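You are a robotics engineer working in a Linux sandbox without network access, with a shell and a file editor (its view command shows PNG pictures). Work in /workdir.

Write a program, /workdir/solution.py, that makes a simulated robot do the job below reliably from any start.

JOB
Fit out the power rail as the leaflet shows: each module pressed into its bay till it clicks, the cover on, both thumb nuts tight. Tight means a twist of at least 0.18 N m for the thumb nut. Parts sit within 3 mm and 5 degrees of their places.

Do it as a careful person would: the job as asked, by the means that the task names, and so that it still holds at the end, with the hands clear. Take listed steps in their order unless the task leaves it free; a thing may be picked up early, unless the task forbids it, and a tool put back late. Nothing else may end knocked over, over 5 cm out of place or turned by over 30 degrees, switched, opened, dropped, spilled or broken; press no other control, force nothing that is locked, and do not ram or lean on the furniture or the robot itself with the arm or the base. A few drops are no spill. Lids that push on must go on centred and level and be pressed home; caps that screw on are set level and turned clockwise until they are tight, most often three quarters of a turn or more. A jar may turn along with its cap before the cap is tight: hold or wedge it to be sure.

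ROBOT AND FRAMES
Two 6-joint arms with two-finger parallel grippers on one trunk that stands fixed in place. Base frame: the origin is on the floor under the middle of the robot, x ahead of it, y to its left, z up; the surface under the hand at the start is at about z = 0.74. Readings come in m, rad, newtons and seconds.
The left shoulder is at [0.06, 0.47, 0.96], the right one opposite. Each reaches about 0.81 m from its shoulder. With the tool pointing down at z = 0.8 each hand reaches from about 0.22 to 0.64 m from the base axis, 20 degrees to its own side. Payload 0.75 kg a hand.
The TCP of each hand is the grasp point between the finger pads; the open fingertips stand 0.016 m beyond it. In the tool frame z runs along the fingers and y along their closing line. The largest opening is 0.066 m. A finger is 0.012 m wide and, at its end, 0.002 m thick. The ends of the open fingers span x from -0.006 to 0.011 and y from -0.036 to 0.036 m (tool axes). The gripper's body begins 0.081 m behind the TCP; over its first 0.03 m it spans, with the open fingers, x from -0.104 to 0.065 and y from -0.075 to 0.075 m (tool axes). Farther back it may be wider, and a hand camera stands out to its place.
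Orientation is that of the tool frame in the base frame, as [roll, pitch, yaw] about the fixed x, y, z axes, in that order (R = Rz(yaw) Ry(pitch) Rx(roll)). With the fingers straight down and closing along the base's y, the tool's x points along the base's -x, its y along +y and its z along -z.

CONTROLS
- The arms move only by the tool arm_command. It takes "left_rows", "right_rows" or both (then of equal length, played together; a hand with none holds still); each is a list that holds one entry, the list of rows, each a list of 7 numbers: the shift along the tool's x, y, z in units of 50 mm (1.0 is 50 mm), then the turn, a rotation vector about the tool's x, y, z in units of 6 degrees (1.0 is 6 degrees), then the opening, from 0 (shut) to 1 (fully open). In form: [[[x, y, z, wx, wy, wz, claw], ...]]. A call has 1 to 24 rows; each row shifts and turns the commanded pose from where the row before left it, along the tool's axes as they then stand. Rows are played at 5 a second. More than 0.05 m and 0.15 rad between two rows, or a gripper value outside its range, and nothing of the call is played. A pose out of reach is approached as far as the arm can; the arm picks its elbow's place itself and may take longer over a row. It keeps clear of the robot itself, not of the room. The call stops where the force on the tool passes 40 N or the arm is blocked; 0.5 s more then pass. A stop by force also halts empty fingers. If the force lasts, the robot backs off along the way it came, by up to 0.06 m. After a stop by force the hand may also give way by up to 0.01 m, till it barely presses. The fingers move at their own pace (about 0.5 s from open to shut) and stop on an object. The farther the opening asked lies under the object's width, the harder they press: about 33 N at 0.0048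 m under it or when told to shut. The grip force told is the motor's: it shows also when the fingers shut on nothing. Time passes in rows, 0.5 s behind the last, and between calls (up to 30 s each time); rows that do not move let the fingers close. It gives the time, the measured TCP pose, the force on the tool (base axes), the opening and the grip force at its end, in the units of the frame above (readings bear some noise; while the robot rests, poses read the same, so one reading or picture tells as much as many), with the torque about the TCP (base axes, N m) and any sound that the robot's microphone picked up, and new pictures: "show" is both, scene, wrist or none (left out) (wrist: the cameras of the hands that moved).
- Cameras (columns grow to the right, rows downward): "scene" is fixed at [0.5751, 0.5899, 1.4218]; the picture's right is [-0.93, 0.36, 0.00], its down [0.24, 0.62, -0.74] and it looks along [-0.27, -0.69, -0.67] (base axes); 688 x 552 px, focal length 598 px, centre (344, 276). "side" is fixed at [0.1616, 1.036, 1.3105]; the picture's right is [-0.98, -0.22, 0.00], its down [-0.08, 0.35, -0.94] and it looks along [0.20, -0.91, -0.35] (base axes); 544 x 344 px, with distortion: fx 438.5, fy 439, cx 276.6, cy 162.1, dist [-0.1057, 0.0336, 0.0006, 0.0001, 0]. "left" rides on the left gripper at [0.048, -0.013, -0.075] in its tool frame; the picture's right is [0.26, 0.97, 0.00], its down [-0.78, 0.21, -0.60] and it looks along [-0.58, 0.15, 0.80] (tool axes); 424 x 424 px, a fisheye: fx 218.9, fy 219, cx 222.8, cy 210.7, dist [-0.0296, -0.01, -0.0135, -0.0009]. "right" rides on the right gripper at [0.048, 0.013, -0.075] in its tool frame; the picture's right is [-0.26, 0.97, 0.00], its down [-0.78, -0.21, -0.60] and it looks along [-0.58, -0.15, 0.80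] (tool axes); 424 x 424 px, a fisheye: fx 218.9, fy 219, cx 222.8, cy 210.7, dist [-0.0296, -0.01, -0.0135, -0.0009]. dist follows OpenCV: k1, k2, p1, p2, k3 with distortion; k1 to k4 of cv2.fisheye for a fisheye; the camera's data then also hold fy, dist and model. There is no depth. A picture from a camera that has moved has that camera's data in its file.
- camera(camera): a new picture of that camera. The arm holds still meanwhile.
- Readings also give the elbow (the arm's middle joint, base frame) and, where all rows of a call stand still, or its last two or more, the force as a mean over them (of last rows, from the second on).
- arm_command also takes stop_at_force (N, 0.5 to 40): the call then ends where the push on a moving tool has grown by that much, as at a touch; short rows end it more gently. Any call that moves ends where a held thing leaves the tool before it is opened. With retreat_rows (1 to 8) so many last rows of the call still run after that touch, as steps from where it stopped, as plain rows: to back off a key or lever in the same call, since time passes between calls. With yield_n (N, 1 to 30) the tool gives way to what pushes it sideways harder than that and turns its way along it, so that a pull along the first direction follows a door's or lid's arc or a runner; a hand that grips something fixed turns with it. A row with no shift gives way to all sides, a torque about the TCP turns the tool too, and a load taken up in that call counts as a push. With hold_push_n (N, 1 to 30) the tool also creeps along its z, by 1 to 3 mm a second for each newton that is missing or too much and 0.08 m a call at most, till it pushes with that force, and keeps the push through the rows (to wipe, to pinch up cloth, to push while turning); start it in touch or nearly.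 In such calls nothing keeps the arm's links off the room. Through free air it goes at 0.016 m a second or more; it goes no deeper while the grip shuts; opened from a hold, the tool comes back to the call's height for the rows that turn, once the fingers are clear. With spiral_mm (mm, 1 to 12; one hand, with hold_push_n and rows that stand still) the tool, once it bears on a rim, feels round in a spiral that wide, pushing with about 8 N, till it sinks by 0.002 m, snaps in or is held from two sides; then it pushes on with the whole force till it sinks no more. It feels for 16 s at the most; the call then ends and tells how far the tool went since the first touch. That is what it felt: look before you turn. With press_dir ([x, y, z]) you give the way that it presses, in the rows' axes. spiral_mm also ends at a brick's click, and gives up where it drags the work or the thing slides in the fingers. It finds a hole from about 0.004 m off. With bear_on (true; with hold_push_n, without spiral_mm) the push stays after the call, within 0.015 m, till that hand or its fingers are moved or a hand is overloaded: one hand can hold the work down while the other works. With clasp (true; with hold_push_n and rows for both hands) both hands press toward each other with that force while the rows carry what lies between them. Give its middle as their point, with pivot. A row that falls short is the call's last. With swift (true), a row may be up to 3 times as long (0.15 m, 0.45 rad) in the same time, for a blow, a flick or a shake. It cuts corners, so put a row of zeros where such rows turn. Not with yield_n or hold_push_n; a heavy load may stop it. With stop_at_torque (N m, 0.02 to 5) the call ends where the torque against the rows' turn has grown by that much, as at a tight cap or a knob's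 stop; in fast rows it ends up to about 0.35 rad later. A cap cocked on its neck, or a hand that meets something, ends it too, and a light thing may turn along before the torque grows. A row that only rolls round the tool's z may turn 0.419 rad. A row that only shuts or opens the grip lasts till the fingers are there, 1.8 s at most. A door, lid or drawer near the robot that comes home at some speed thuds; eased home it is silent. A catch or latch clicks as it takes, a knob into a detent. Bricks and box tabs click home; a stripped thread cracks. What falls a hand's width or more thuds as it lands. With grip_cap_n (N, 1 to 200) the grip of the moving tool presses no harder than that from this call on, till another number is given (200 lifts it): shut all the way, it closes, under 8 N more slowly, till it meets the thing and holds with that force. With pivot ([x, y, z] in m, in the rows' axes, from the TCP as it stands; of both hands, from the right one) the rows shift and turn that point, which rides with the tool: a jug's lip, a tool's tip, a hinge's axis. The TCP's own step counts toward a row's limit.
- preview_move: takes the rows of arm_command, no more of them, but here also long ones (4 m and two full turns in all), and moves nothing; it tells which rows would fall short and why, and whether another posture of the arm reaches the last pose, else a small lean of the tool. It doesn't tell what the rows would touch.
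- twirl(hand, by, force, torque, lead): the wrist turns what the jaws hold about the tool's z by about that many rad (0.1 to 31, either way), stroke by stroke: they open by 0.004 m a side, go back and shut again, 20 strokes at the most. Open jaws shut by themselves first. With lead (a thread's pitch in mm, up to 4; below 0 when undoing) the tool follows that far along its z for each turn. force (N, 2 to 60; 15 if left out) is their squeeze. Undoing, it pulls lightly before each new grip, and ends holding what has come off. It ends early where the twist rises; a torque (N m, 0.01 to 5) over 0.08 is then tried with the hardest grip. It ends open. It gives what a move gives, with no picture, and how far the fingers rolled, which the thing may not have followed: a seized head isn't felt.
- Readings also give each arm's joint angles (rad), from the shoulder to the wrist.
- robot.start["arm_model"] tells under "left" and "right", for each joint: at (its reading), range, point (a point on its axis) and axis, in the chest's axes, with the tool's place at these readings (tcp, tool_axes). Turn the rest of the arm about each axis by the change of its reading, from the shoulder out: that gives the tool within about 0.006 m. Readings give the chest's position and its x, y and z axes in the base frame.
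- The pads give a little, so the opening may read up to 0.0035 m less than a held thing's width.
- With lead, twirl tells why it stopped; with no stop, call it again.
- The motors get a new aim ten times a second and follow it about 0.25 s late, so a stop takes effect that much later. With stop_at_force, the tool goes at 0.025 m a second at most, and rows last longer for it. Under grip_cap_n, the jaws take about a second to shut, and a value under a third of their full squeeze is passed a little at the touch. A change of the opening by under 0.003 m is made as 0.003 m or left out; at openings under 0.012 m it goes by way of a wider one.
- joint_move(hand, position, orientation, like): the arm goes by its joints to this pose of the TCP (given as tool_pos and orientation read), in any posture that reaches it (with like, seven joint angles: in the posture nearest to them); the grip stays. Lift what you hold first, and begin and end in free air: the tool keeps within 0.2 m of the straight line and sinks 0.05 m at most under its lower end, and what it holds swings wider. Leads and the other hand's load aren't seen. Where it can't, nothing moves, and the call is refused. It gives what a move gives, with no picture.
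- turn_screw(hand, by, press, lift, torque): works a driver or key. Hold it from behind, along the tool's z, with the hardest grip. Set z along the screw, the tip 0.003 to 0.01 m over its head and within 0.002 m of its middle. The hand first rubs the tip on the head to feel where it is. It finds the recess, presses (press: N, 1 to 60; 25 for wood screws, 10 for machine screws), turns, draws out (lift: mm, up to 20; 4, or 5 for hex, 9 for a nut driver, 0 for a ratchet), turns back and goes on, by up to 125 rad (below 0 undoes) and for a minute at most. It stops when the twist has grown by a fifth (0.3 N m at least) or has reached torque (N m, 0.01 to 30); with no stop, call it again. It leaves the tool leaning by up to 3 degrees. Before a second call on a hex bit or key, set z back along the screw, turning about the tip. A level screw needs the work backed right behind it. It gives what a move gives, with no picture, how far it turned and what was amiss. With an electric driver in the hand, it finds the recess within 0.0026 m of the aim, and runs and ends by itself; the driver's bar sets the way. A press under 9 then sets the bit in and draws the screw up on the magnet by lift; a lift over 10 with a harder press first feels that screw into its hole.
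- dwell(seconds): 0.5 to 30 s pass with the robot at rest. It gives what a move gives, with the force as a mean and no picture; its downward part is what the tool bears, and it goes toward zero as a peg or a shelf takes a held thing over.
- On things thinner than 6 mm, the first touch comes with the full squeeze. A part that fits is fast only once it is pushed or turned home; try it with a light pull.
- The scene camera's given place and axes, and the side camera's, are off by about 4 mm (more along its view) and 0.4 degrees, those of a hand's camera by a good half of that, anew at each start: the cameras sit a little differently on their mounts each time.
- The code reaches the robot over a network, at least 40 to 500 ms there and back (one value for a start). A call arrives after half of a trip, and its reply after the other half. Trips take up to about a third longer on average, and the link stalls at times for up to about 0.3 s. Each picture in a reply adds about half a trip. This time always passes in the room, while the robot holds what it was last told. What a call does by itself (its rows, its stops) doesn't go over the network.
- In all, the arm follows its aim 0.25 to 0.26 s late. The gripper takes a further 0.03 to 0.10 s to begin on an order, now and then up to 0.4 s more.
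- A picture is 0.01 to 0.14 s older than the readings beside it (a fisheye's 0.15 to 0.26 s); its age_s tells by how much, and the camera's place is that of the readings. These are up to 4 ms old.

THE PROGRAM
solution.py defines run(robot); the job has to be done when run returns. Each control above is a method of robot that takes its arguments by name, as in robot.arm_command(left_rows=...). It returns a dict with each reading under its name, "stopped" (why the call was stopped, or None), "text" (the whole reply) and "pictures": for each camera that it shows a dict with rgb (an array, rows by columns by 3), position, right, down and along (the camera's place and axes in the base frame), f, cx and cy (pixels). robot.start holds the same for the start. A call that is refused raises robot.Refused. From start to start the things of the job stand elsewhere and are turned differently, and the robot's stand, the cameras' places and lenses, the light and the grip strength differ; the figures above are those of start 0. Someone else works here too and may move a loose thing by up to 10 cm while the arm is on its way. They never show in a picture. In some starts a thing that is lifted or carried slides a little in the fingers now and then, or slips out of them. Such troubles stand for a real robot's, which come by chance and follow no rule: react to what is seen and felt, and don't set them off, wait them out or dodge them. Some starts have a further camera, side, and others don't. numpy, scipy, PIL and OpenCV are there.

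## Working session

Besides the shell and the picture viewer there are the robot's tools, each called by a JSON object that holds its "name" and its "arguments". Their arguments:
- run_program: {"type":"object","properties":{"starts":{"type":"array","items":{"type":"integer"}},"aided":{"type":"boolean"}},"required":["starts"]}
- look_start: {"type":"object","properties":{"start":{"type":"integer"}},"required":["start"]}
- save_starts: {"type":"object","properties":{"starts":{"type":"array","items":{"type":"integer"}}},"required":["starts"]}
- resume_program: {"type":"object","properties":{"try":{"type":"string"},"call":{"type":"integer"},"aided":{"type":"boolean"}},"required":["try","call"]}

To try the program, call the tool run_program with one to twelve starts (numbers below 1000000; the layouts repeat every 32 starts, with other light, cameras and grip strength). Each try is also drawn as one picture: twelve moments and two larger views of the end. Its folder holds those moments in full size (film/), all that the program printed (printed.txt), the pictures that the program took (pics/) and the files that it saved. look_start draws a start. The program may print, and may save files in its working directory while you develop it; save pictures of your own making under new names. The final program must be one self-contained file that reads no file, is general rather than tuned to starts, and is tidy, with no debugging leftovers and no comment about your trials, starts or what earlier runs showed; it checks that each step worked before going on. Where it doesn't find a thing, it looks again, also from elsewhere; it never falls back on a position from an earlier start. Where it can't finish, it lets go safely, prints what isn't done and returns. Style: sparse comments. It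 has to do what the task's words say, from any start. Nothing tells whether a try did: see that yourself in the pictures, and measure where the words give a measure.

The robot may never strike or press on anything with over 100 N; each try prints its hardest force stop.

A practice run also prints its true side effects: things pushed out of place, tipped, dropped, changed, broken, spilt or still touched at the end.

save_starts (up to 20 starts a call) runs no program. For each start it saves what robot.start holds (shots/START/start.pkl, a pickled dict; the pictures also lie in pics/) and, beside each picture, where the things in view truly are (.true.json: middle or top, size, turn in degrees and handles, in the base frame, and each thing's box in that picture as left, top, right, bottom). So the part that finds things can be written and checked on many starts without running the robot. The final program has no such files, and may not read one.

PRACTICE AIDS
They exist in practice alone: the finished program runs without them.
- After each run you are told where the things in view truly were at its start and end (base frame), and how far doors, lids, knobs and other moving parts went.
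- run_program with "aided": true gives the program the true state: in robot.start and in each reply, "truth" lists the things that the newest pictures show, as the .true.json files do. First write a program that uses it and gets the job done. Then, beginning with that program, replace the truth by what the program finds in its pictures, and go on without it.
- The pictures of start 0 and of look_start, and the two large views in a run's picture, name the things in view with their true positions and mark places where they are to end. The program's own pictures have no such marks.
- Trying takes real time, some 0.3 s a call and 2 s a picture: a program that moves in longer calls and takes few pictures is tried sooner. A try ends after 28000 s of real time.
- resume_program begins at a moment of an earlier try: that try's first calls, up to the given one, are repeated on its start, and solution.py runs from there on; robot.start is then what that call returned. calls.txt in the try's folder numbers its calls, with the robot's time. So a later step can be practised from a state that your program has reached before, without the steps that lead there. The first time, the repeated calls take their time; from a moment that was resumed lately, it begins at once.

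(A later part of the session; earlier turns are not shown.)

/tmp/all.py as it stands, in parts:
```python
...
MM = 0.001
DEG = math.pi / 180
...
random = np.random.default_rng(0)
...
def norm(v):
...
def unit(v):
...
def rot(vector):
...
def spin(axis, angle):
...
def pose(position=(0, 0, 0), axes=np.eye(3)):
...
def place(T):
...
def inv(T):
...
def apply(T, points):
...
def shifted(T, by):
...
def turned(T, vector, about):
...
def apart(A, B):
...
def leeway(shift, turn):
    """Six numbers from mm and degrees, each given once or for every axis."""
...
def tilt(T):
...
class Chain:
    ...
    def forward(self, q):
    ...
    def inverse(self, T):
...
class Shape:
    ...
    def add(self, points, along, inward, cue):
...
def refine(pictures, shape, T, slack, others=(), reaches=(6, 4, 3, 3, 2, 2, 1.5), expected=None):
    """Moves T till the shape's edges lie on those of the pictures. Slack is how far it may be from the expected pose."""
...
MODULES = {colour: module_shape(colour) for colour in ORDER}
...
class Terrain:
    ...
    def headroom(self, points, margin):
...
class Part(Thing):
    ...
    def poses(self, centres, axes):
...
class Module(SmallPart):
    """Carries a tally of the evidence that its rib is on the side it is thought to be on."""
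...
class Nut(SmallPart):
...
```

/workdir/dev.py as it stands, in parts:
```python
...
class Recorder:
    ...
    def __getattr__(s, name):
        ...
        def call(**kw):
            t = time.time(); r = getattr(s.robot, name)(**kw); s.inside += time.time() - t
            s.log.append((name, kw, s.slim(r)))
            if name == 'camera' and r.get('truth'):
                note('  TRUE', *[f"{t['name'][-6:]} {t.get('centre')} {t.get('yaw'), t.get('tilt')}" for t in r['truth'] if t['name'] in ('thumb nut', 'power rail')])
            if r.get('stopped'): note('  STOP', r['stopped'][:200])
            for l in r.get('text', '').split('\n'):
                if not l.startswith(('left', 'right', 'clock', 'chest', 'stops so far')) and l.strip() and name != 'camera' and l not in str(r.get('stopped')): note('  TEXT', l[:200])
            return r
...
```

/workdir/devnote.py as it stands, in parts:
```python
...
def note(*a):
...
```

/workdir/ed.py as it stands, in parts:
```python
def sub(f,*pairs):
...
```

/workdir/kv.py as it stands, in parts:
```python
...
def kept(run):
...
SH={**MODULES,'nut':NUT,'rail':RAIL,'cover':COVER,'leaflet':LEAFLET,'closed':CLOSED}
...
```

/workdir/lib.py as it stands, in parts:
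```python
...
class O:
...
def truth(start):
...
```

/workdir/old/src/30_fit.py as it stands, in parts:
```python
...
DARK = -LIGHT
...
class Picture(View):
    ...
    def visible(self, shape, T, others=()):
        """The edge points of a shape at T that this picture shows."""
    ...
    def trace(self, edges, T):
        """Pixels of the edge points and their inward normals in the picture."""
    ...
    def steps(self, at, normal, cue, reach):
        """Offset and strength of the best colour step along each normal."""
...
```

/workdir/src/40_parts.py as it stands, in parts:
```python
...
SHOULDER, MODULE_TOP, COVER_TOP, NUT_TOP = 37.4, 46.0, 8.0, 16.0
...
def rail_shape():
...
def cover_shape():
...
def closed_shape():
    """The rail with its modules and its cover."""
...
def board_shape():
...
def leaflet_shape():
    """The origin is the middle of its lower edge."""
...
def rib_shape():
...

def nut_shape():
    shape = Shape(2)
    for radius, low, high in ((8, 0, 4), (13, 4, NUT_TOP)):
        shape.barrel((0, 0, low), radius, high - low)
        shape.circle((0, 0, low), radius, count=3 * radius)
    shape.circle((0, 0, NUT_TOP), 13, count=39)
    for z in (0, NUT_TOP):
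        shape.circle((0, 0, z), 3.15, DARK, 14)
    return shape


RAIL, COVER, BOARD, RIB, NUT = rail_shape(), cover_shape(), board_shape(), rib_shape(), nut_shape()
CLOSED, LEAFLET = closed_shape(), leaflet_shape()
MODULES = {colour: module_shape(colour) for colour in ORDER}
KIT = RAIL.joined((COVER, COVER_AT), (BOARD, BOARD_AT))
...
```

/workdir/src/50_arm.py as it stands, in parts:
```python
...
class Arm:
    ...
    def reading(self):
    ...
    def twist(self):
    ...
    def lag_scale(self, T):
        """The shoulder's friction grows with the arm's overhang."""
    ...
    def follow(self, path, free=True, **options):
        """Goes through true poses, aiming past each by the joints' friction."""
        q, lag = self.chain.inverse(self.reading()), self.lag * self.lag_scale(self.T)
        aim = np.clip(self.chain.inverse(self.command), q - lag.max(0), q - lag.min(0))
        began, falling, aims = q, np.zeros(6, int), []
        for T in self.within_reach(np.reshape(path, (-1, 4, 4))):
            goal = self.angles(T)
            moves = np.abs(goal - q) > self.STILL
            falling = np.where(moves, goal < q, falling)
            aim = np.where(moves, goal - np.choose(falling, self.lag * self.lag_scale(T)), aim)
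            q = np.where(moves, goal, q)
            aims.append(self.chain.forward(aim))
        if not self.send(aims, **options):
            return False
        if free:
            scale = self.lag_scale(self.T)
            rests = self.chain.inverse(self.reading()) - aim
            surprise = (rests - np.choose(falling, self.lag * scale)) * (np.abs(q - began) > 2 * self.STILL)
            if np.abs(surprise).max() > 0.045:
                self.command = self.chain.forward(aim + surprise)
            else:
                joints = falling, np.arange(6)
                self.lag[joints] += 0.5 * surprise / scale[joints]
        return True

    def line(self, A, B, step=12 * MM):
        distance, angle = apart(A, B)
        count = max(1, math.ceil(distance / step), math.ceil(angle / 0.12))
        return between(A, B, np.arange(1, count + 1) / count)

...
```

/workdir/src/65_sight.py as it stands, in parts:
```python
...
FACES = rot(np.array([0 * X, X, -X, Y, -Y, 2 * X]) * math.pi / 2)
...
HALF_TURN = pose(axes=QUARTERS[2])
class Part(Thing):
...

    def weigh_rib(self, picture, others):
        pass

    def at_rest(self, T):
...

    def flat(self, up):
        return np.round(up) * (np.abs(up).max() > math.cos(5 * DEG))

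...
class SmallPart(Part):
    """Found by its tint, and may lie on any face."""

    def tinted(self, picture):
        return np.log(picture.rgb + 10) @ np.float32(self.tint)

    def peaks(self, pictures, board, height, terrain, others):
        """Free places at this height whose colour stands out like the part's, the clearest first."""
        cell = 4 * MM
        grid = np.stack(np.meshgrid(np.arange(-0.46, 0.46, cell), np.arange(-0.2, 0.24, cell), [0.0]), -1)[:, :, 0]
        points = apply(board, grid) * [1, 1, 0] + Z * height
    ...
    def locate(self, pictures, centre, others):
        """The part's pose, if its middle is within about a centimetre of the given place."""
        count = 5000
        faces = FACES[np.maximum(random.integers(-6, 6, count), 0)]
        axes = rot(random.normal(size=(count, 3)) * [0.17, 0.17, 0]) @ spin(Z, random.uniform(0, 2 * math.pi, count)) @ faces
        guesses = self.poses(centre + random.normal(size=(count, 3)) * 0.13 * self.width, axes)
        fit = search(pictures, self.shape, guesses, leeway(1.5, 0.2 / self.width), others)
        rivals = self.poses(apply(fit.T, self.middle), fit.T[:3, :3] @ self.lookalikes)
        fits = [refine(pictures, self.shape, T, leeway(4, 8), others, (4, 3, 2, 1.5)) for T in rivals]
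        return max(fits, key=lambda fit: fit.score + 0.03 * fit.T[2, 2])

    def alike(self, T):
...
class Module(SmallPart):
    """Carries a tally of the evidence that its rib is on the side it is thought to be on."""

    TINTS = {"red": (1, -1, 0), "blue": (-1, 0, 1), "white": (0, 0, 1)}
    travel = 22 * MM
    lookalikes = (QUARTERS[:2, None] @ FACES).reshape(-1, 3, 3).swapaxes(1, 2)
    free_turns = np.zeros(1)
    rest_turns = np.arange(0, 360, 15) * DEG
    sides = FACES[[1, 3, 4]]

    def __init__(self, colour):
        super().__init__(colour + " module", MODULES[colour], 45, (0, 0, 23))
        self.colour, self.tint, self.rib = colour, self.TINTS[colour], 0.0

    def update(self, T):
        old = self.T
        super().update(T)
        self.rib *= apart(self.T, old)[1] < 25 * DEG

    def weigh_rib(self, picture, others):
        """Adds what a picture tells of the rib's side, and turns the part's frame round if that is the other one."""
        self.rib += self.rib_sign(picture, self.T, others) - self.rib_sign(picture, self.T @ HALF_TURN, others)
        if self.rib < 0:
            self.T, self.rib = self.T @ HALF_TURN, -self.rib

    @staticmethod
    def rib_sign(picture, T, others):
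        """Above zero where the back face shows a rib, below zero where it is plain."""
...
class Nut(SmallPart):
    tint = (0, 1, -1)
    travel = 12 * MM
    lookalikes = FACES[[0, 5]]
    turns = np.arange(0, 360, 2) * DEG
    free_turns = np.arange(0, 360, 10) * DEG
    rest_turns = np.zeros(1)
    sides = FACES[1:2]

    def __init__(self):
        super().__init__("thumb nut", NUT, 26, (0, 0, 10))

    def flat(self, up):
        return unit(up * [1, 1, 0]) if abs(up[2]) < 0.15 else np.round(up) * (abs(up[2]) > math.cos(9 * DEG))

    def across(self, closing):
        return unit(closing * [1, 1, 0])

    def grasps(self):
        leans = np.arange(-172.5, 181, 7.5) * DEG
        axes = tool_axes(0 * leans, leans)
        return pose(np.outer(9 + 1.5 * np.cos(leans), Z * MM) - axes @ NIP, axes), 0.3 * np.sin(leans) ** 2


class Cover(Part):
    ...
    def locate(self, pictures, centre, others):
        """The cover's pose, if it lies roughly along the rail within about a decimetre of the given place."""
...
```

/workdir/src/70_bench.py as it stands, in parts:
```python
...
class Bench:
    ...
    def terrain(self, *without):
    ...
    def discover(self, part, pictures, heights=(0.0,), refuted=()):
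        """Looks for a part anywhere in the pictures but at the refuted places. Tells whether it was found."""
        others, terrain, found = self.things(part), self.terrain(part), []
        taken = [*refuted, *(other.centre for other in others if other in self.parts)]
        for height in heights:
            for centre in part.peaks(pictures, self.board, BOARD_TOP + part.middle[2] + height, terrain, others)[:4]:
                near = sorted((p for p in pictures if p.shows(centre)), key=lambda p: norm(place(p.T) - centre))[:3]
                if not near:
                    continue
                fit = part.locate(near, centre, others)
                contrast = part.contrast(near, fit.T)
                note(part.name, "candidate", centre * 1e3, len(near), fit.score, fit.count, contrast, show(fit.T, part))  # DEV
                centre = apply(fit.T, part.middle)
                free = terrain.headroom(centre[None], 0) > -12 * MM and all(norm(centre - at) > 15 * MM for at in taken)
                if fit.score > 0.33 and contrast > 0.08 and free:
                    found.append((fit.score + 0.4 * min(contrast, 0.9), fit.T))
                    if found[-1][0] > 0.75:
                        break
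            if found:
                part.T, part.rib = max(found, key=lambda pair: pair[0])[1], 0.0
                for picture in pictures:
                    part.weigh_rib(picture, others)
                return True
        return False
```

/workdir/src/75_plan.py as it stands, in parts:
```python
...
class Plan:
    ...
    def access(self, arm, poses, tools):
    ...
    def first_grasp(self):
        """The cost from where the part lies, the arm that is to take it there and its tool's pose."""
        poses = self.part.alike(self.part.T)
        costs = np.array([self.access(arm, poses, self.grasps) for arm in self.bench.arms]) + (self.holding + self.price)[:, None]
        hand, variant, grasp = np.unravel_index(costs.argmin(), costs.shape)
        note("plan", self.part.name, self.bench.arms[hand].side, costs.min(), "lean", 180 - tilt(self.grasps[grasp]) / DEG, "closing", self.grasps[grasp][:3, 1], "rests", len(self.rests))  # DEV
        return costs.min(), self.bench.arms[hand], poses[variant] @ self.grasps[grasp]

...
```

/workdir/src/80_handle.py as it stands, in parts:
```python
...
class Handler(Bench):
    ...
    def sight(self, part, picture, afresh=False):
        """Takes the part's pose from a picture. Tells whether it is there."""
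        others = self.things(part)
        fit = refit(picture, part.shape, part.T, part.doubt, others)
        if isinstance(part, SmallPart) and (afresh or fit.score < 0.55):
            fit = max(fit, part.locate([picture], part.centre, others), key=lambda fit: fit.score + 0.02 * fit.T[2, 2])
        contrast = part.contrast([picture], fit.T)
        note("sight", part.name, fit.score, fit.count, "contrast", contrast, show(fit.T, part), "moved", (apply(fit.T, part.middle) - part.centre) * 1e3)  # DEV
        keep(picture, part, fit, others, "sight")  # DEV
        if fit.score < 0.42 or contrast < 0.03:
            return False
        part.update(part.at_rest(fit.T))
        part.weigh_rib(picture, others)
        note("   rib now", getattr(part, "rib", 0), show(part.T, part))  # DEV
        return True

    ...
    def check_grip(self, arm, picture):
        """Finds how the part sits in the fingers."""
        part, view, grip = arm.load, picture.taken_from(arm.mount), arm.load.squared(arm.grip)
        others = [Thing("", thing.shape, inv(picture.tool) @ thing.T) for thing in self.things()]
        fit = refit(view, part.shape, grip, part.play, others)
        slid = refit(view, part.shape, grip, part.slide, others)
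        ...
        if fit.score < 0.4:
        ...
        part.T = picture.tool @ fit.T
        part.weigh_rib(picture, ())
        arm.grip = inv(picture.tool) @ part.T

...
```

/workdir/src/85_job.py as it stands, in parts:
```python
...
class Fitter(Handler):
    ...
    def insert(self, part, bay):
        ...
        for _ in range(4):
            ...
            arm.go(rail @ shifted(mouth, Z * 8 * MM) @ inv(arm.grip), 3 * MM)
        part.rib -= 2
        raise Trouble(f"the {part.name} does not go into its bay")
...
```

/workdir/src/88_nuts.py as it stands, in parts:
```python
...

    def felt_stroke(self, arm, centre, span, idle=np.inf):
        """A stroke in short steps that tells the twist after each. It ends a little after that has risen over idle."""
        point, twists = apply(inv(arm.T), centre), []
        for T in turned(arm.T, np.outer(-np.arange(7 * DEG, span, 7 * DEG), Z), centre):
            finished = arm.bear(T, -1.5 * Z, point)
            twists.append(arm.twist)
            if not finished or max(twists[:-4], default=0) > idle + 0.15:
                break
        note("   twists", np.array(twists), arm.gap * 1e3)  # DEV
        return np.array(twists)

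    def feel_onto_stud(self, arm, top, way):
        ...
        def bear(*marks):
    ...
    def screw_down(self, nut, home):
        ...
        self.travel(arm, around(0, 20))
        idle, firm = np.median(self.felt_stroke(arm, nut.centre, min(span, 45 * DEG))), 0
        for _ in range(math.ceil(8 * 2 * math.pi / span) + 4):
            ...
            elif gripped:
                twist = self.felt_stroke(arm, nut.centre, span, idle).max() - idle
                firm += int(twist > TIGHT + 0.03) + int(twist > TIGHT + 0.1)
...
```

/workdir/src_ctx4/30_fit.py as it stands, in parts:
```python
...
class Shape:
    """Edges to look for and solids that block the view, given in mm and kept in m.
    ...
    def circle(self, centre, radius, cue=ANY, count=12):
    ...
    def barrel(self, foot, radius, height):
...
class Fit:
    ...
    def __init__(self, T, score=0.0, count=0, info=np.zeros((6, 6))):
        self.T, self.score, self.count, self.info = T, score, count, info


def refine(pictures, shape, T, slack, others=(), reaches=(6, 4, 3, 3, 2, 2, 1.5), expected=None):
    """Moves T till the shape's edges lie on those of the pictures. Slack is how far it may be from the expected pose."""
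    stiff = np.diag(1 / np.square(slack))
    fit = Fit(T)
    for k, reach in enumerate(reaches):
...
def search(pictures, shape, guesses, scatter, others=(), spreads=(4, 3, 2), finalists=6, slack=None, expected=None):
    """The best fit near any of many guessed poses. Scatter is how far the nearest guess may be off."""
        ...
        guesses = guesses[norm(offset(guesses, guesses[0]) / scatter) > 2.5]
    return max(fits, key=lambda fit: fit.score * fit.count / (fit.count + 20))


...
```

```bash
cd /workdir; cat > t.py <<'E'
from kv import *
for run in ('023_start1','023_start7','013_start0','013_start4','012_start1'):
    try: ks=kept(run)
    except Exception as e: print(run,e); continue
    last=None
    for k in ks:
        if k['kind'] in MODULES and k['tag']=='sight' and k['score']>.45:
            key=(k['kind'],tuple(np.round(place(k['pic'].T)*100)))
            if key==last: continue
            last=key
            p=k['pic']; m=Module(k['kind']); others=[O(SH[n],T) for n,T in k['others'] if n in SH]
            T=k['T']; rivals=m.poses(apply(T,m.middle),T[:3,:3]@m.lookalikes)
            fits=[refine([p],m.shape,R,leeway(4,8),others,(4,3,2,1.5)) for R in rivals]
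            g=lambda c:max((f for f in fits if c(f.T[2,2])),key=lambda f:f.score)
            print(run,k['i'],k['kind'],*[f"| {f.score:.2f} {f.count:3d} {(f.score-.4)*f.count:4.0f} z{apply(f.T,m.middle)[2]*1e3:.0f}" for f in (g(lambda z:z>.7),g(lambda z:abs(z)<.7),g(lambda z:z<-.7))])
E
python3 t.py
```

```text
023_start1 29 red | 0.84 122   53 z773 | 0.45  73    3 z774 | 0.55  71   11 z767
023_start1 32 red | 0.85 114   51 z773 | 0.55  52    8 z775 | 0.38  65   -1 z772
023_start1 77 white | 0.83 120   51 z774 | 0.43  73    2 z775 | 0.41  71    0 z771
023_start1 80 white | 0.76 122   43 z774 | 0.52  92   11 z768 | 0.76  62   23 z765
023_start1 116 white | 0.83 120   51 z773 | 0.46  73    5 z774 | 0.44  73    3 z769
023_start1 119 white | 0.75 106   37 z774 | 0.69  91   27 z766 | 0.73  47   16 z766
023_start1 136 white | 0.79 120   47 z773 | 0.43  73    2 z774 | 0.43  73    2 z770
023_start1 139 white | 0.78 110   42 z773 | 0.67  88   24 z768 | 0.74  76   26 z766
023_start1 172 blue | 0.76 116   41 z769 | 0.46  71    4 z769 | 0.41  73    1 z766
023_start1 175 blue | 0.79 100   39 z769 | 0.60  53   11 z763 | 0.82  44   18 z762
023_start1 185 blue | 0.79 102   40 z770 | 0.73  81   26 z764 | 0.81  46   19 z763
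023_start1 206 blue | 0.77 129   47 z775 | 0.64  92   22 z774 | 0.74  74   25 z775
023_start7 47 red | 0.84 122   54 z774 | 0.46  73    5 z775 | 0.40  73   -0 z771
023_start7 51 red | 0.74 106   36 z775 | 0.70  57   17 z769 | 0.86  44   20 z767
023_start7 89 white | 0.71 120   38 z775 | 0.45  62    3 z774 | 0.59  71   13 z768
023_start7 93 white | 0.74 112   38 z777 | 0.39 106   -1 z778 | 0.34  63   -4 z775
023_start7 98 white | 0.24 120  -19 z767 | 0.50  62    6 z766 | 0.76  71   25 z766
023_start7 107 white | 0.78 121   46 z775 | 0.44  63    3 z775 | 0.57  71   12 z768
023_start7 111 white | 0.73 112   37 z778 | 0.46  62    4 z779 | 0.36  62   -3 z776
023_start7 116 white | 0.69 120   35 z774 | 0.44  62    2 z775 | 0.60  71   14 z767
023_start7 120 white | 0.74 112   38 z778 | 0.46  62    4 z779 | 0.33  62   -4 z776
023_start7 125 white | 0.72 120   38 z774 | 0.46  62    4 z775 | 0.61  71   15 z768
023_start7 129 white | 0.76 112   40 z778 | 0.45  62    3 z779 | 0.37  62   -2 z775
023_start7 134 white | 0.70 120   36 z775 | 0.43  62    2 z775 | 0.55  71   10 z769
023_start7 138 white | 0.76 112   40 z777 | 0.43  62    2 z778 | 0.35  62   -3 z775
023_start7 143 white | 0.72 120   38 z775 | 0.42  62    1 z776 | 0.54  71   10 z769
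023_start7 152 white | 0.75 120   42 z775 | 0.45  63    3 z776 | 0.59  71   13 z769
023_start7 156 white | 0.78 112   43 z778 | 0.45  62    3 z778 | 0.36  62   -2 z775
023_start7 161 white | 0.69 120   35 z775 | 0.45  62    3 z775 | 0.57  71   12 z769
023_start7 165 white | 0.74 112   38 z778 | 0.44  62    2 z778 | 0.35  62   -3 z775
023_start7 170 white | 0.73 120   40 z775 | 0.42  63    1 z775 | 0.54  71   10 z770
023_start7 174 white | 0.74 112   38 z778 | 0.44  62    3 z779 | 0.32  62   -5 z776
023_start7 179 white | 0.72 120   38 z775 | 0.46  62    4 z775 | 0.57  71   12 z769
023_start7 183 white | 0.74 112   38 z778 | 0.44  62    2 z779 | 0.36  62   -3 z775
023_start7 188 white | 0.71 120   37 z775 | 0.43  62    2 z775 | 0.57  71   12 z769
023_start7 197 white | 0.77 120   44 z774 | 0.50  63    6 z775 | 0.59  71   13 z768
023_start7 201 white | 0.72 112   36 z778 | 0.44  62    3 z778 | 0.34  62   -4 z775
023_start7 206 white | 0.70 120   36 z774 | 0.46  62    4 z775 | 0.56  71   12 z769
023_start7 210 white | 0.72 112   36 z778 | 0.45  62    3 z778 | 0.34  62   -3 z775
023_start7 215 white | 0.71 120   38 z775 | 0.48  62    5 z774 | 0.62  71   16 z768
023_start7 219 white | 0.75 112   39 z778 | 0.43  96    3 z778 | 0.32  62   -5 z776
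023_start7 224 white | 0.73 120   40 z775 | 0.46  62    4 z776 | 0.63  71   16 z768
023_start7 228 white | 0.74 112   38 z778 | 0.38  51   -1 z778 | 0.35  62   -3 z776
023_start7 233 white | 0.72 120   39 z775 | 0.45  62    3 z774 | 0.57  71   12 z769
023_start7 242 white | 0.75 120   43 z775 | 0.50  63    6 z776 | 0.61  71   15 z769
023_start7 246 white | 0.75 112   39 z778 | 0.45  62    3 z779 | 0.37  62   -2 z776
023_start7 251 white | 0.70 120   36 z775 | 0.39  63   -1 z775 | 0.53  71    9 z769
023_start7 255 white | 0.77 112   41 z778 | 0.44  62    2 z778 | 0.36  62   -3 z775
023_start7 260 white | 0.69 120   35 z775 | 0.43  63    2 z776 | 0.58  71   13 z768
023_start7 264 white | 0.73 112   37 z778 | 0.44  62    2 z779 | 0.35  62   -3 z776
023_start7 269 white | 0.72 120   38 z775 | 0.47  62    4 z775 | 0.60  71   14 z768
023_start7 273 white | 0.73 112   37 z778 | 0.44  62    2 z778 | 0.32  62   -5 z776
023_start7 278 white | 0.72 120   39 z775 | 0.39  62   -1 z775 | 0.53  71    9 z769
023_start7 287 white | 0.78 120   45 z775 | 0.47  63    5 z776 | 0.62  71   16 z768
023_start7 291 white | 0.71 112   35 z778 | 0.41  95    1 z778 | 0.34  62   -4 z776
023_start7 296 white | 0.71 120   37 z775 | 0.47  62    4 z775 | 0.59  71   14 z769
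023_start7 300 white | 0.75 112   39 z778 | 0.44  95    4 z778 | 0.30  63   -7 z776
023_start7 305 white | 0.71 120   38 z775 | 0.44  62    2 z774 | 0.54  71   10 z769
023_start7 309 white | 0.75 112   39 z778 | 0.42  62    1 z779 | 0.35  62   -3 z775
023_start7 314 white | 0.72 120   39 z775 | 0.39  63   -1 z774 | 0.58  71   13 z769
023_start7 318 white | 0.73 112   37 z777 | 0.38  51   -1 z778 | 0.35  62   -3 z775
023_start7 323 white | 0.70 120   36 z774 | 0.44  62    2 z774 | 0.56  71   12 z769
023_start7 332 white | 0.77 120   45 z774 | 0.47  63    4 z776 | 0.57  71   12 z768
023_start7 336 white | 0.74 112   38 z778 | 0.43  62    2 z779 | 0.37  62   -2 z775
023_start7 341 white | 0.73 120   40 z775 | 0.46  63    4 z776 | 0.61  71   15 z769
023_start7 345 white | 0.74 112   38 z778 | 0.45  62    3 z778 | 0.30  63   -6 z776
023_start7 350 white | 0.71 120   37 z775 | 0.42  63    2 z775 | 0.54  71   10 z769
023_start7 354 white | 0.72 112   36 z777 | 0.44  95    4 z778 | 0.37  62   -2 z775
023_start7 359 white | 0.74 120   41 z775 | 0.47  62    5 z775 | 0.57  71   12 z769
023_start7 363 white | 0.75 112   40 z778 | 0.42  62    1 z779 | 0.32  63   -5 z776
023_start7 376 white | 0.72 104   33 z775 | 0.60  92   18 z768 | 0.80  54   22 z767
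023_start7 410 white | 0.68 141   39 z771 | 0.64  83   20 z771 | 0.62  91   20 z769
023_start7 413 white | 0.84 121   53 z772 | 0.46  63    4 z771 | 0.59  63   12 z770
023_start7 446 blue | 0.74 116   39 z774 | 0.42  93    2 z769 | 0.36  71   -3 z773
023_start7 449 blue | 0.79 118   46 z774 | 0.54  93   13 z769 | 0.82  62   26 z766
023_start7 468 blue | 0.29 129  -14 z774 | 0.41  92    1 z774 | 0.50  73    8 z774
023_start7 475 blue | 0.30 116  -11 z766 | 0.62  73   16 z767 | 0.85  71   32 z767
023_start7 484 blue | 0.29 116  -13 z766 | 0.63  73   17 z765 | 0.84  71   31 z767
023_start7 493 blue | 0.32 116   -9 z769 | 0.62  73   16 z766 | 0.88  71   34 z767
023_start7 502 blue | 0.30 116  -11 z766 | 0.58  73   13 z767 | 0.82  71   30 z767
023_start7 511 blue | 0.31 116  -11 z765 | 0.60  73   15 z766 | 0.85  71   32 z767
023_start7 529 blue | 0.30 116  -11 z766 | 0.64  73   18 z765 | 0.82  71   30 z766
023_start7 538 blue | 0.29 116  -12 z766 | 0.59  73   14 z766 | 0.86  71   33 z767
013_start0 29 red | 0.88 122   58 z773 | 0.51  73    8 z774 | 0.46  73    5 z770
013_start0 32 red | 0.87 113   53 z774 | 0.38  92   -2 z772 | 0.49  62    6 z771
013_start0 65 white | 0.84 116   51 z770 | 0.51  66    7 z771 | 0.56  69   11 z768
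013_start0 68 white | 0.80 122   48 z769 | 0.58  92   17 z763 | 0.79  63   25 z762
013_start0 83 white | 0.84 111   49 z762 | 0.40  92    0 z760 | 0.45  63    3 z759
013_start0 116 white | 0.80 120   48 z773 | 0.47  62    4 z773 | 0.39  71   -1 z773
013_start0 119 white | 0.87 120   57 z773 | 0.44  63    3 z774 | 0.51  60    7 z770
013_start4 29 red | 0.89 124   61 z773 | 0.55  63    9 z773 | 0.47  75    5 z769
013_start4 33 red | 0.68 136   38 z775 | 0.60 121   24 z766 | 0.73  77   25 z767
013_start4 51 red | 0.81 135   56 z762 | 0.64  88   21 z760 | 0.68  73   20 z761
013_start4 84 white | 0.79 120   47 z773 | 0.40  73   -0 z774 | 0.43  71    2 z769
013_start4 87 white | 0.79 133   52 z774 | 0.69  92   27 z766 | 0.82  74   31 z765
013_start4 124 white | 0.85 130   59 z769 | 0.65  83   21 z770 | 0.66  91   23 z763
013_start4 128 white | 0.73 112   37 z768 | 0.30  92  -10 z767 | 0.37  63   -2 z767
013_start4 161 blue | 0.81 137   56 z767 | 0.62  84   18 z767 | 0.70  91   28 z762
013_start4 164 blue | 0.76 129   46 z767 | 0.68 129   36 z760 | 0.83  74   32 z760
013_start4 184 blue | 0.81 118   48 z763 | 0.49 128   12 z763 | 0.78  74   28 z756
012_start1 18 white | 0.84 120   53 z775 | 0.43  73    2 z775 | 0.48  71    6 z770
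012_start1 21 white | 0.79 122   47 z775 | 0.57  92   15 z768 | 0.76  62   22 z766
012_start1 61 white | 0.84 120   53 z773 | 0.45  73    4 z774 | 0.47  73    5 z770
012_start1 64 white | 0.80 133   53 z774 | 0.61 120   25 z765 | 0.81  75   30 z765
```

```bash
cd /workdir; cat > t.py <<'E'
from ed import *
sub('30_fit.py',
('''        self.T, self.score, self.count, self.info = T, score, count, info
''','''        self.T, self.score, self.count, self.info = T, score, count, info
        self.evidence = (score - 0.4) * count if score > 0.4 else score - 0.4


def best(fits):
    return max(fits, key=lambda fit: fit.evidence)
'''),
('''    return max(fits, key=lambda fit: fit.score * fit.count / (fit.count + 20))
''','''    return best(fits)
'''))
sub('40_parts.py',
('''def nut_shape():
    shape = Shape(2)
    for radius, low, high in ((8, 0, 4), (13, 4, NUT_TOP)):
        shape.barrel((0, 0, low), radius, high - low)
        shape.circle((0, 0, low), radius, count=3 * radius)
    shape.circle((0, 0, NUT_TOP), 13, count=39)
    for z in (0, NUT_TOP):
        shape.circle((0, 0, z), 3.15, DARK, 14)
    return shape
''','''def boss_shape():
    shape = Shape(2)
    shape.barrel((0, 0, 0), 8, 4)
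    for z in (0, 4):
        shape.circle((0, 0, z), 8, count=24)
    return shape


def nut_shape():
    shape = Shape(2)
    for radius, low, high in ((8, 0, 4), (13, 4, NUT_TOP)):
        shape.barrel((0, 0, low), radius, high - low)
        shape.circle((0, 0, low), radius, count=3 * radius)
    shape.circle((0, 0, NUT_TOP), 13, count=39)
    for z in (0, NUT_TOP):
        shape.circle((0, 0, z), 3.15, DARK, 14)
    return shape
'''),
('''RAIL, COVER, BOARD, RIB, NUT = rail_shape(), cover_shape(), board_shape(), rib_shape(), nut_shape()
CLOSED, LEAFLET = closed_shape(), leaflet_shape()
''','''RAIL, COVER, CLOSED, BOARD, LEAFLET = rail_shape(), cover_shape(), closed_shape(), board_shape(), leaflet_shape()
RIB, BOSS, NUT = rib_shape(), boss_shape(), nut_shape()
'''))
sub('65_sight.py',
('''    def weigh_rib(self, picture, others):
        pass
''','''    def weigh_sides(self, picture, others):
        pass
'''),
('''    """Found by its tint, and may lie on any face."""
''','''    """Found by its tint, and may lie on any face. Reversed, it looks the same but for a mark: a rib or a boss.

    The tally is the evidence that the mark is on the side it is thought to be on."""

    tally = 0.0

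    def update(self, T):
        old = self.T
        super().update(T)
        self.tally *= apart(self.T, old)[1] < 25 * DEG

    def weigh_sides(self, picture, others):
        """Adds what a picture tells of the mark's side, and reverses the part's frame if that is the other one."""
        self.tally += self.mark(picture, self.T, others) - self.mark(picture, self.T @ self.reverse, others)
        if self.tally < 0:
            self.T, self.tally = self.T @ self.reverse, -self.tally
'''),
('''        count = 5000
        faces = FACES[np.maximum(random.integers(-6, 6, count), 0)]
        axes = rot(random.normal(size=(count, 3)) * [0.17, 0.17, 0]) @ spin(Z, random.uniform(0, 2 * math.pi, count)) @ faces
        guesses = self.poses(centre + random.normal(size=(count, 3)) * 0.13 * self.width, axes)
        fit = search(pictures, self.shape, guesses, leeway(1.5, 0.2 / self.width), others)
        rivals = self.poses(apply(fit.T, self.middle), fit.T[:3, :3] @ self.lookalikes)
        fits = [refine(pictures, self.shape, T, leeway(4, 8), others, (4, 3, 2, 1.5)) for T in rivals]
        return max(fits, key=lambda fit: fit.score + 0.03 * fit.T[2, 2])
''','''        count, fits = 3000, []
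        for faces in (FACES[:1], FACES[1:]):
            axes = rot(random.normal(size=(count, 3)) * [0.17, 0.17, 0]) @ spin(Z, random.uniform(0, 2 * math.pi, count))
            guesses = self.poses(centre + random.normal(size=(count, 3)) * 0.13 * self.width, axes @ random.choice(faces, count))
            fits.append(search(pictures, self.shape, guesses, leeway(1.5, 0.2 / self.width), others, finalists=4))
        rivals = self.poses(apply(best(fits).T, self.middle), best(fits).T[:3, :3] @ self.lookalikes)
        return best(fits + [refine(pictures, self.shape, T, leeway(4, 8), others, (4, 3, 2, 1.5)) for T in rivals])
'''),
('''    """Carries a tally of the evidence that its rib is on the side it is thought to be on."""

    TINTS''','''    TINTS'''),
('''    travel = 22 * MM
''','''    travel = 22 * MM
    reverse = HALF_TURN
'''),
('''        self.colour, self.tint, self.rib = colour, self.TINTS[colour], 0.0

    def update(self, T):
        old = self.T
        super().update(T)
        self.rib *= apart(self.T, old)[1] < 25 * DEG

    def weigh_rib(self, picture, others):
        """Adds what a picture tells of the rib's side, and turns the part's frame round if that is the other one."""
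        self.rib += self.rib_sign(picture, self.T, others) - self.rib_sign(picture, self.T @ HALF_TURN, others)
        if self.rib < 0:
            self.T, self.rib = self.T @ HALF_TURN, -self.rib

    @staticmethod
    def rib_sign(picture, T, others):''','''        self.colour, self.tint = colour, self.TINTS[colour]

    def mark(self, picture, T, others):'''),
('''    lookalikes = FACES[[0, 5]]
''','''    reverse = pose(Z * 20 * MM, FACES[5])
    lookalikes = FACES[[0, 5]]
'''),
('''    def flat(self, up):
        return unit(up * [1, 1, 0]) if''','''    def mark(self, picture, T, others):
        """Above zero where the underside shows a boss, below zero where it is plain."""
        eye = apply(inv(T), place(picture.T))
        edges = picture.visible(BOSS, T, others)
        if len(edges) < 20 or -eye[2] < 0.35 * norm(eye):
            return 0.0
        seen = picture.steps(*picture.trace(edges, T), edges[:, 3], 1.5)[1].mean()
        note("   boss", seen, norm(eye) * 1e3, unit(eye))  # DEV
        return np.clip((seen - 0.55) / 0.15, -1, 1) * (0.15 / norm(eye)) ** 2 * (norm(eye) < 0.22)

    def flat(self, up):
        return unit(up * [1, 1, 0]) if'''),
('9 + 1.5 * np.cos(leans)','8.4 + 2.2 * np.cos(leans)'))
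sub('70_bench.py',('part.T, part.rib =','part.T, part.tally ='),('part.weigh_rib','part.weigh_sides'))
sub('75_plan.py',
('''        costs = np.array([self.access(arm, poses, self.grasps) for arm in self.bench.arms]) + (self.holding + self.price)[:, None]
''','''        sunk = np.clip(-self.terrain.headroom(apply(self.part.T, self.part.shape.edges[:, 0]), -6 * MM), 0, 5 * MM)
        costs = np.array([self.access(arm, shifted(poses, Z * sunk), self.grasps) for arm in self.bench.arms])
        costs += (self.holding + self.price)[:, None]
'''))
sub('80_handle.py',
('''            fit = max(fit, part.locate([picture], part.centre, others), key=lambda fit: fit.score + 0.02 * fit.T[2, 2])
''','''            fit = best([fit, part.locate([picture], part.centre, others)])
'''),
('if fit.score < 0.42 or contrast < 0.03:','if fit.score < (0.42 if contrast > 0.03 else 0.62):'),
('''        part.weigh_rib(picture, others)
        note("   rib now", getattr(part, "rib", 0)''','''        part.weigh_sides(picture, others)
        note("   tally", getattr(part, "tally", 0)'''),
('part.weigh_rib(picture, ())','part.weigh_sides(picture, ())'))
sub('85_job.py',('part.rib -= 2','part.tally -= 2'))
sub('50_arm.py',
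('''            scale = self.lag_scale(self.T)
            rests = self.chain.inverse(self.reading()) - aim
            surprise = (rests - np.choose(falling, self.lag * scale)) * (np.abs(q - began) > 2 * self.STILL)
            if np.abs(surprise).max() > 0.045:
                self.command = self.chain.forward(aim + surprise)
            else:
                joints = falling, np.arange(6)
                self.lag[joints] += 0.5 * surprise / scale[joints]
        return True
''','''            rests = self.chain.inverse(self.reading()) - aim
            surprise = (rests - np.choose(falling, self.lag * self.lag_scale(self.T))) * (np.abs(q - began) > 2 * self.STILL)
            note("      surprise", self.side[0], surprise * 1e3, falling, self.lag * 1e3)  # DEV
            self.learn(surprise, falling)
        return True

    def learn(self, surprise, falling):
        """Where the joints rest elsewhere than was thought, the commanded pose has drifted or their friction differs."""
        lost = np.abs(surprise).max() > 0.045
        self.command = self.chain.forward(self.chain.inverse(self.command) + surprise * (1 if lost else 0.4))
        if not lost:
            self.lag += 0.15 * surprise * np.where(falling == [[0], [1]], 1, -1)
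'''))
sub('88_nuts.py',
('''    def felt_stroke(self, arm, centre, span, idle=np.inf):
        """A stroke in short steps that tells the twist after each. It ends a little after that has risen over idle."""
        point, twists = apply(inv(arm.T), centre), []
        for T in turned(arm.T, np.outer(-np.arange(7 * DEG, span, 7 * DEG), Z), centre):
            finished = arm.bear(T, -1.5 * Z, point)
            twists.append(arm.twist)
            if not finished or max(twists[:-4], default=0) > idle + 0.15:
                break
        note("   twists", np.array(twists), arm.gap * 1e3)  # DEV
        return np.array(twists)
''','''    def steps_round(self, arm, centre, span):
        return turned(arm.T, np.outer(-np.arange(7 * DEG, span, 7 * DEG), Z), centre)

    def idle_twist(self, arm, centre, span):
        """What the twist reads in a stroke through the air."""
        twists = []
        for T in self.steps_round(arm, centre, min(span, 45 * DEG)):
            arm.follow(T)
            twists.append(arm.twist)
        note("   idle", np.array(twists))  # DEV
        return np.median(twists)

    def felt_stroke(self, arm, centre, span, idle):
        """A stroke in short steps that ends a little after the twist has risen. Tells the greatest twist."""
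        point, twists = apply(inv(arm.T), centre), []
        for T in self.steps_round(arm, centre, span):
            finished = arm.bear(T, -1.5 * Z, point)
            twists.append(arm.twist - idle)
            if not finished or max(twists[:-4], default=0) > 0.15:
                break
        note("   twists", np.array(twists), arm.gap * 1e3)  # DEV
        return max(twists)
'''),
('idle, firm = np.median(self.felt_stroke(arm, nut.centre, min(span, 45 * DEG))), 0','idle, firm = self.idle_twist(arm, nut.centre, span), 0'),
('twist = self.felt_stroke(arm, nut.centre, span, idle).max() - idle','twist = self.felt_stroke(arm, nut.centre, span, idle)'))
E
python3 t.py; grep -n "rib\b\|_rib" src/*.py; grep -n "best" src/*.py; sed -i "s/if not l.startswith(('left', 'right', 'clock', 'chest', 'stops so far')) and l.strip()/if not l.startswith(('left', 'right', 'clock', 'chest')) and 'stops so far' not in l and l.strip()/" dev.py; grep -n "stops so" dev.py
```

```text
src/40_parts.py:88:    """A module without its rib."""
src/65_sight.py:58:    """Found by its tint, and may lie on any face. Reversed, it looks the same but for a mark: a rib or a boss.
src/65_sight.py:142:        """Above zero where the back face shows a rib, below zero where it is plain."""
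src/65_sight.py:151:        note("   rib", np.array(marks), norm(eye) * 1e3, unit(eye))  # DEV
src/65_sight.py:155:        """Poses of the tool in the part's frame, and what each costs. Fingers on the back face stay above the rib."""
src/80_handle.py:13:        """Finds the part's pose, and the side of its rib, from near by. Tells whether it is about where it was."""
src/20_cam.py:83:        """Distance to the best colour step along each normal, and how far it can be trusted."""
src/20_cam.py:96:        best = np.arange(len(at)), merit.argmax(1)
src/20_cam.py:97:        fraction = 0.5 * (left - right)[best] / np.minimum((left - 2 * mid + right)[best], -1e-9)
src/20_cam.py:98:        trust = (merit[best] > 0) * np.clip((mid[best] - 0.01) / 0.04, 0, 1)
src/20_cam.py:99:        return t[best[1]] + pitch * np.clip(fraction, -1, 1), trust
src/30_fit.py:102:def best(fits):
src/30_fit.py:128:    """The best fit near any of many guessed poses. Scatter is how far the nearest guess may be off."""
src/30_fit.py:141:    return best(fits)
src/65_sight.py:120:        rivals = self.poses(apply(best(fits).T, self.middle), best(fits).T[:3, :3] @ self.lookalikes)
src/65_sight.py:121:        return best(fits + [refine(pictures, self.shape, T, leeway(4, 8), others, (4, 3, 2, 1.5)) for T in rivals])
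src/75_plan.py:74:    def best_rest(self, arm):
src/75_plan.py:75:        """The cost by way of the best spot to put the held part down, and its pose there."""
src/75_plan.py:85:        note("next", cost, self.best_rest(arm)[0])  # DEV
src/75_plan.py:86:        return cost < self.best_rest(arm)[0]
src/80_handle.py:26:            fit = best([fit, part.locate([picture], part.centre, others)])
src/80_handle.py:125:        """Takes the part as the best plan for its goal has it. Returns the arm and the plan."""
src/80_handle.py:141:            self.put_down(arm, plan.best_rest(arm)[1])
src/80_handle.py:152:            self.put_down(arm, Plan(self, part, self.rail.T @ pose(Z * STUD_TOP * MM)).best_rest(arm)[1])
src/85_job.py:61:        """The arm, its pose and its fingertip's corner that suit best to press on a point."""
src/85_job.py:72:        hand, best = np.unravel_index(costs.argmin(), costs.shape)
src/85_job.py:73:        note("fingertips", self.arms[hand].side, costs.min(), headings[best] / DEG, leans[best] / DEG)  # DEV
src/85_job.py:74:        return self.arms[hand], tools[best], corners[best]
src/88_nuts.py:18:            self.put_down(arm, later.best_rest(arm)[1])
src/88_nuts.py:21:        """The best clockwise run of the tool round an upright axis: its worth, first heading and span."""
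25:                if not l.startswith(('left', 'right', 'clock', 'chest')) and 'stops so far' not in l and l.strip() and name != 'camera' and l not in str(r.get('stopped')): note('  TEXT', l[:200])
```

```bash
cd /workdir; sed -i 's/^def best(fits)/def surest(fits)/; s/return best(fits/return surest(fits/; s/best(fits)\.T/surest(fits).T/g; s/fit = best(\[/fit = surest([/' src/*.py; cat > t.py <<'E'
from kv import *
import lib
note=lib.note=lambda *a:None
for run in ('023_start1','023_start7','022_start4','017_start4','013_start4'):
    ks=kept(run); seen=set()
    for k in ks:
        if k['tag']=='sight' and k['kind']!='cover':
            key=(k['kind'],tuple(np.round(place(k['pic'].T)*30)))
            if key in seen: continue
            seen.add(key)
            p=k['pic']; m=Nut() if k['kind']=='nut' else Module(k['kind']); others=[O(SH[n],T) for n,T in k['others'] if n in SH]
            t=time.time(); f=m.locate([p],apply(k['T'],m.middle)+random.normal(size=3)*.003,others); t=time.time()-t
            m.T=f.T; m.weigh_sides(p,others)
            print(run,k['i'],k['kind'],f"was {k['score']:.2f} tilt {tilt(k['T'])/DEG:.0f} -> {f.score:.2f} {f.count} tilt {tilt(f.T)/DEG:.0f} then {tilt(m.T)/DEG:.0f} tally {m.tally:.2f} t {t:.1f}",(apply(f.T,m.middle)-apply(k['T'],m.middle))*1e3)
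E
python3 t.py
```

```text
023_start1 29 red was 0.84 tilt 0 -> 0.84 122 tilt 0 then 0 tally 0.41 t 0.4 [-0.   -0.   -0.01]
023_start1 32 red was 0.85 tilt 0 -> 0.84 114 tilt 0 then 0 tally 1.58 t 0.4 [-0.01 -0.01  0.  ]
023_start1 77 white was 0.83 tilt 0 -> 0.83 120 tilt 0 then 0 tally 0.98 t 0.4 [0.01 0.03 0.03]
023_start1 80 white was 0.76 tilt 0 -> 0.76 122 tilt 0 then 0 tally 0.00 t 0.4 [ 0.01 -0.02 -0.02]
023_start1 116 white was 0.83 tilt 0 -> 0.83 120 tilt 0 then 0 tally 0.48 t 0.4 [-0.    0.01 -0.01]
023_start1 119 white was 0.75 tilt 0 -> 0.76 110 tilt 1 then 1 tally 0.00 t 0.4 [-0.05  0.34  0.33]
023_start1 132 white was 0.36 tilt 27 -> 0.82 120 tilt 0 then 0 tally 0.02 t 0.4 [ -1.33  18.51 -16.48]
023_start1 136 white was 0.80 tilt 0 -> 0.79 120 tilt 0 then 0 tally 0.23 t 0.4 [-0.01  0.02 -0.02]
023_start1 172 blue was 0.76 tilt 12 -> 0.76 116 tilt 12 then 12 tally 1.47 t 0.4 [ 0.03  0.02 -0.04]
023_start1 175 blue was 0.78 tilt 11 -> 0.71 127 tilt 11 then 11 tally 0.00 t 0.4 [ 1.4  -1.82  1.71]
023_start1 206 blue was 0.77 tilt 4 -> 0.77 129 tilt 4 then 4 tally 0.00 t 0.4 [-0.01 -0.42  0.15]
023_start1 291 nut was 0.76 tilt 1 -> 0.78 83 tilt 2 then 2 tally 1.23 t 0.3 [ 0.14 -0.02 -0.16]
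023_start1 294 nut was 0.75 tilt 2 -> 0.76 82 tilt 2 then 2 tally 1.66 t 0.3 [ 0.01 -0.13 -0.23]
023_start1 361 nut was 0.80 tilt 1 -> 0.79 83 tilt 1 then 1 tally 1.20 t 0.3 [-0.03  0.01  0.03]
023_start1 495 nut was 0.65 tilt 4 -> 0.70 109 tilt 178 then 178 tally 1.19 t 0.3 [0.05 0.01 0.08]
023_start1 540 nut was 0.71 tilt 2 -> 0.68 108 tilt 179 then 179 tally 1.45 t 0.4 [-0.12  0.05 -0.2 ]
023_start1 588 nut was 0.66 tilt 25 -> 0.69 106 tilt 156 then 156 tally 1.03 t 0.4 [-0.13  0.03  0.07]
023_start1 591 nut was 0.66 tilt 24 -> 0.64 104 tilt 156 then 156 tally 1.35 t 0.4 [-0.   -0.05  0.17]
023_start7 29 nut was 0.75 tilt 2 -> 0.74 83 tilt 1 then 1 tally 1.19 t 0.4 [ 0.5   0.3  -0.75]
023_start7 32 nut was 0.73 tilt 2 -> 0.74 78 tilt 2 then 2 tally 1.50 t 0.4 [ 0.01  0.01 -0.01]
023_start7 47 red was 0.84 tilt 1 -> 0.84 122 tilt 1 then 1 tally 0.35 t 0.4 [ 0.   -0.01  0.01]
023_start7 51 red was 0.75 tilt 1 -> 0.75 106 tilt 1 then 1 tally 0.00 t 0.4 [ 0.05  0.04 -0.01]
023_start7 89 white was 0.72 tilt 1 -> 0.72 120 tilt 1 then 1 tally 0.69 t 0.4 [-0.01 -0.01  0.  ]
023_start7 93 white was 0.74 tilt 0 -> 0.74 112 tilt 0 then 0 tally 0.00 t 0.4 [ 0.03  0.02 -0.01]
023_start7 376 white was 0.71 tilt 1 -> 0.72 106 tilt 2 then 2 tally 0.00 t 0.4 [0.22 0.11 0.36]
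023_start7 410 white was 0.68 tilt 12 -> 0.68 141 tilt 12 then 12 tally 0.36 t 0.4 [ 0.01  0.01 -0.01]
023_start7 413 white was 0.84 tilt 12 -> 0.84 121 tilt 12 then 12 tally 0.00 t 0.4 [ 0.   -0.    0.01]
023_start7 446 blue was 0.74 tilt 1 -> 0.73 116 tilt 1 then 1 tally 0.70 t 0.4 [ 0.03 -0.04 -0.04]
023_start7 449 blue was 0.79 tilt 1 -> 0.78 118 tilt 1 then 1 tally 0.00 t 0.4 [ 0.03 -0.03  0.01]
023_start7 468 blue was 0.50 tilt 165 -> 0.49 75 tilt 166 then 166 tally 0.00 t 0.4 [-0.2   1.19 -0.81]
023_start7 475 blue was 0.85 tilt 179 -> 0.75 116 tilt 0 then 0 tally 0.36 t 0.4 [-0.02 -0.04  7.5 ]
023_start7 520 blue was 0.82 tilt 180 -> 0.74 116 tilt 0 then 0 tally 0.41 t 0.4 [-0.09  0.01  7.6 ]
022_start4 9 nut was 0.69 tilt 92 -> 0.68 99 tilt 91 then 91 tally 0.00 t 0.4 [ 0.19  0.07 -0.22]
022_start4 14 nut was 0.71 tilt 90 -> 0.72 83 tilt 90 then 90 tally 1.76 t 0.4 [-0.06  0.37 -0.44]
022_start4 324 nut was 0.79 tilt 1 -> 0.78 83 tilt 1 then 1 tally 1.13 t 0.4 [ 0.12  0.09 -0.17]
022_start4 749 nut was 0.74 tilt 2 -> 0.75 83 tilt 2 then 2 tally 1.29 t 0.4 [ 0.06 -0.02 -0.09]
022_start4 752 nut was 0.87 tilt 4 -> 0.88 75 tilt 4 then 4 tally 1.37 t 0.4 [-0.13 -0.05 -0.06]
022_start4 1082 nut was 0.72 tilt 4 -> 0.72 83 tilt 4 then 4 tally 1.15 t 0.4 [-0.16  0.02  0.14]
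017_start4 2 nut was 0.74 tilt 2 -> 0.76 83 tilt 3 then 3 tally 1.22 t 0.4 [ 0.14  0.01 -0.13]
017_start4 5 nut was 0.73 tilt 2 -> 0.73 83 tilt 2 then 2 tally 1.49 t 0.4 [ 0.06 -0.11 -0.15]
013_start4 29 red was 0.86 tilt 0 -> 0.89 124 tilt 0 then 0 tally 0.52 t 0.4 [-0.07 -0.27  0.48]
013_start4 33 red was 0.69 tilt 5 -> 0.69 136 tilt 5 then 5 tally 0.00 t 0.4 [-0.06 -0.07  0.56]
013_start4 51 red was 0.82 tilt 0 -> 0.82 135 tilt 1 then 1 tally 0.00 t 0.4 [-0.02  0.1   0.36]
013_start4 84 white was 0.71 tilt 1 -> 0.80 120 tilt 1 then 1 tally 0.97 t 0.4 [-0.06  0.32  0.74]
013_start4 87 white was 0.76 tilt 0 -> 0.79 133 tilt 0 then 0 tally 0.00 t 0.4 [-0.11 -0.03  0.48]
013_start4 124 white was 0.74 tilt 14 -> 0.85 132 tilt 14 then 14 tally 0.82 t 0.4 [-0.12 -0.26  0.73]
013_start4 128 white was 0.63 tilt 15 -> 0.73 112 tilt 14 then 14 tally 1.59 t 0.4 [-0.62 -0.39  1.39]
013_start4 161 blue was 0.77 tilt 12 -> 0.80 137 tilt 12 then 12 tally 0.66 t 0.4 [-0.07 -0.01  0.19]
013_start4 164 blue was 0.76 tilt 13 -> 0.74 148 tilt 15 then 15 tally 0.00 t 0.4 [ 0.24 -0.42  1.12]
013_start4 184 blue was 0.80 tilt 1 -> 0.78 137 tilt 4 then 4 tally 0.00 t 0.4 [-0.05 -1.1   2.23]
```

```bash
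cd /workdir; ls; ls shots | head -40 | tr '\n' ' '; python3 -c "
from lib import *
for t in truth(1): print(t)
for t in truth(10):
    if 'nut' in t['name']: print(t)
"; grep -ln "Plan(" *.py exp/*.py
```

```text
F.pkl
__pycache__
an1.py
an2.py
an3.py
an4.py
an5.py
an6.py
an7.py
build.sh
dev.py
devnote.py
dump.py
ed.py
exp
g.pkl
geo.py
jl.py
js.py
kv.py
lib.py
mont.py
old
pics
rows.pkl
runs
shots
solution.py
src
src_ctx4
start0
strip.py
t.py
v
0 1 10 11 12 13 14 15 16 17 18 19 2 20 21 22 23 24 25 26 27 28 29 3 30 31 4 5 6 7 8 9 {'name': 'rail cover', 'centre': [0.385, -0.035, 0.766], 'size': [0.284, 0.058, 0.008], 'yaw': -90.0, 'tilt': 0, 'foot_top_z': [0.762, 0.77], 'box': [39, 65, 192, 171]}
{'name': 'red switch module', 'centre': [0.471, -0.288, 0.773], 'size': [0.045, 0.048, 0.047], 'yaw': -153.0, 'tilt': 0, 'foot_top_z': [0.75, 0.797], 'box': [11, 125, 40, 161]}
{'name': 'white mains module', 'centre': [0.418, 0.206, 0.773], 'size': [0.045, 0.048, 0.047], 'yaw': -3.0, 'tilt': 0, 'foot_top_z': [0.75, 0.797], 'box': [215, 158, 252, 198]}
{'name': 'white mains module', 'centre': [0.352, -0.301, 0.773], 'size': [0.045, 0.048, 0.047], 'yaw': 16.0, 'tilt': 0, 'foot_top_z': [0.75, 0.797], 'box': [11, 71, 49, 120]}
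{'name': 'blue charging module', 'centre': [0.566, 0.192, 0.769], 'size': [0.045, 0.048, 0.047], 'yaw': 125.0, 'tilt': 12, 'foot_top_z': [0.74, 0.799], 'box': [185, 222, 216, 254]}
{'name': 'thumb nut', 'centre': [0.49, 0.288, 0.748], 'size': [0.026, 0.026, 0.016], 'yaw': -165.0, 'tilt': 0, 'foot_top_z': [0.74, 0.756], 'box': [252, 211, 265, 224]}
{'name': 'thumb nut', 'centre': [0.591, -0.292, 0.748], 'size': [0.026, 0.026, 0.016], 'yaw': 111.0, 'tilt': 180, 'foot_top_z': [0.74, 0.756]}
{'name': 'power rail board', 'centre': [0.443, -0.035, 0.751], 'size': [0.62, 0.21, 0.022], 'yaw': -90.0, 'tilt': 0, 'foot_top_z': [0.74, 0.762], 'box': [6, 38, 288, 235]}
{'name': 'power rail', 'centre': [0.503, -0.035, 0.781], 'size': [0.284, 0.058, 0.063], 'yaw': -90.0, 'tilt': 0, 'foot_top_z': [0.75, 0.813], 'box': [40, 132, 174, 217]}
{'name': 'thumb nut', 'centre': [0.365, 0.229, 0.753], 'size': [0.026, 0.026, 0.016], 'yaw': -97.0, 'tilt': 90, 'foot_top_z': [0.737, 0.768], 'box': [186, 66, 203, 79]}
{'name': 'thumb nut', 'centre': [0.614, -0.182, 0.753], 'size': [0.026, 0.026, 0.016], 'yaw': -83.0, 'tilt': 90, 'foot_top_z': [0.737, 0.768]}
solution.py
```

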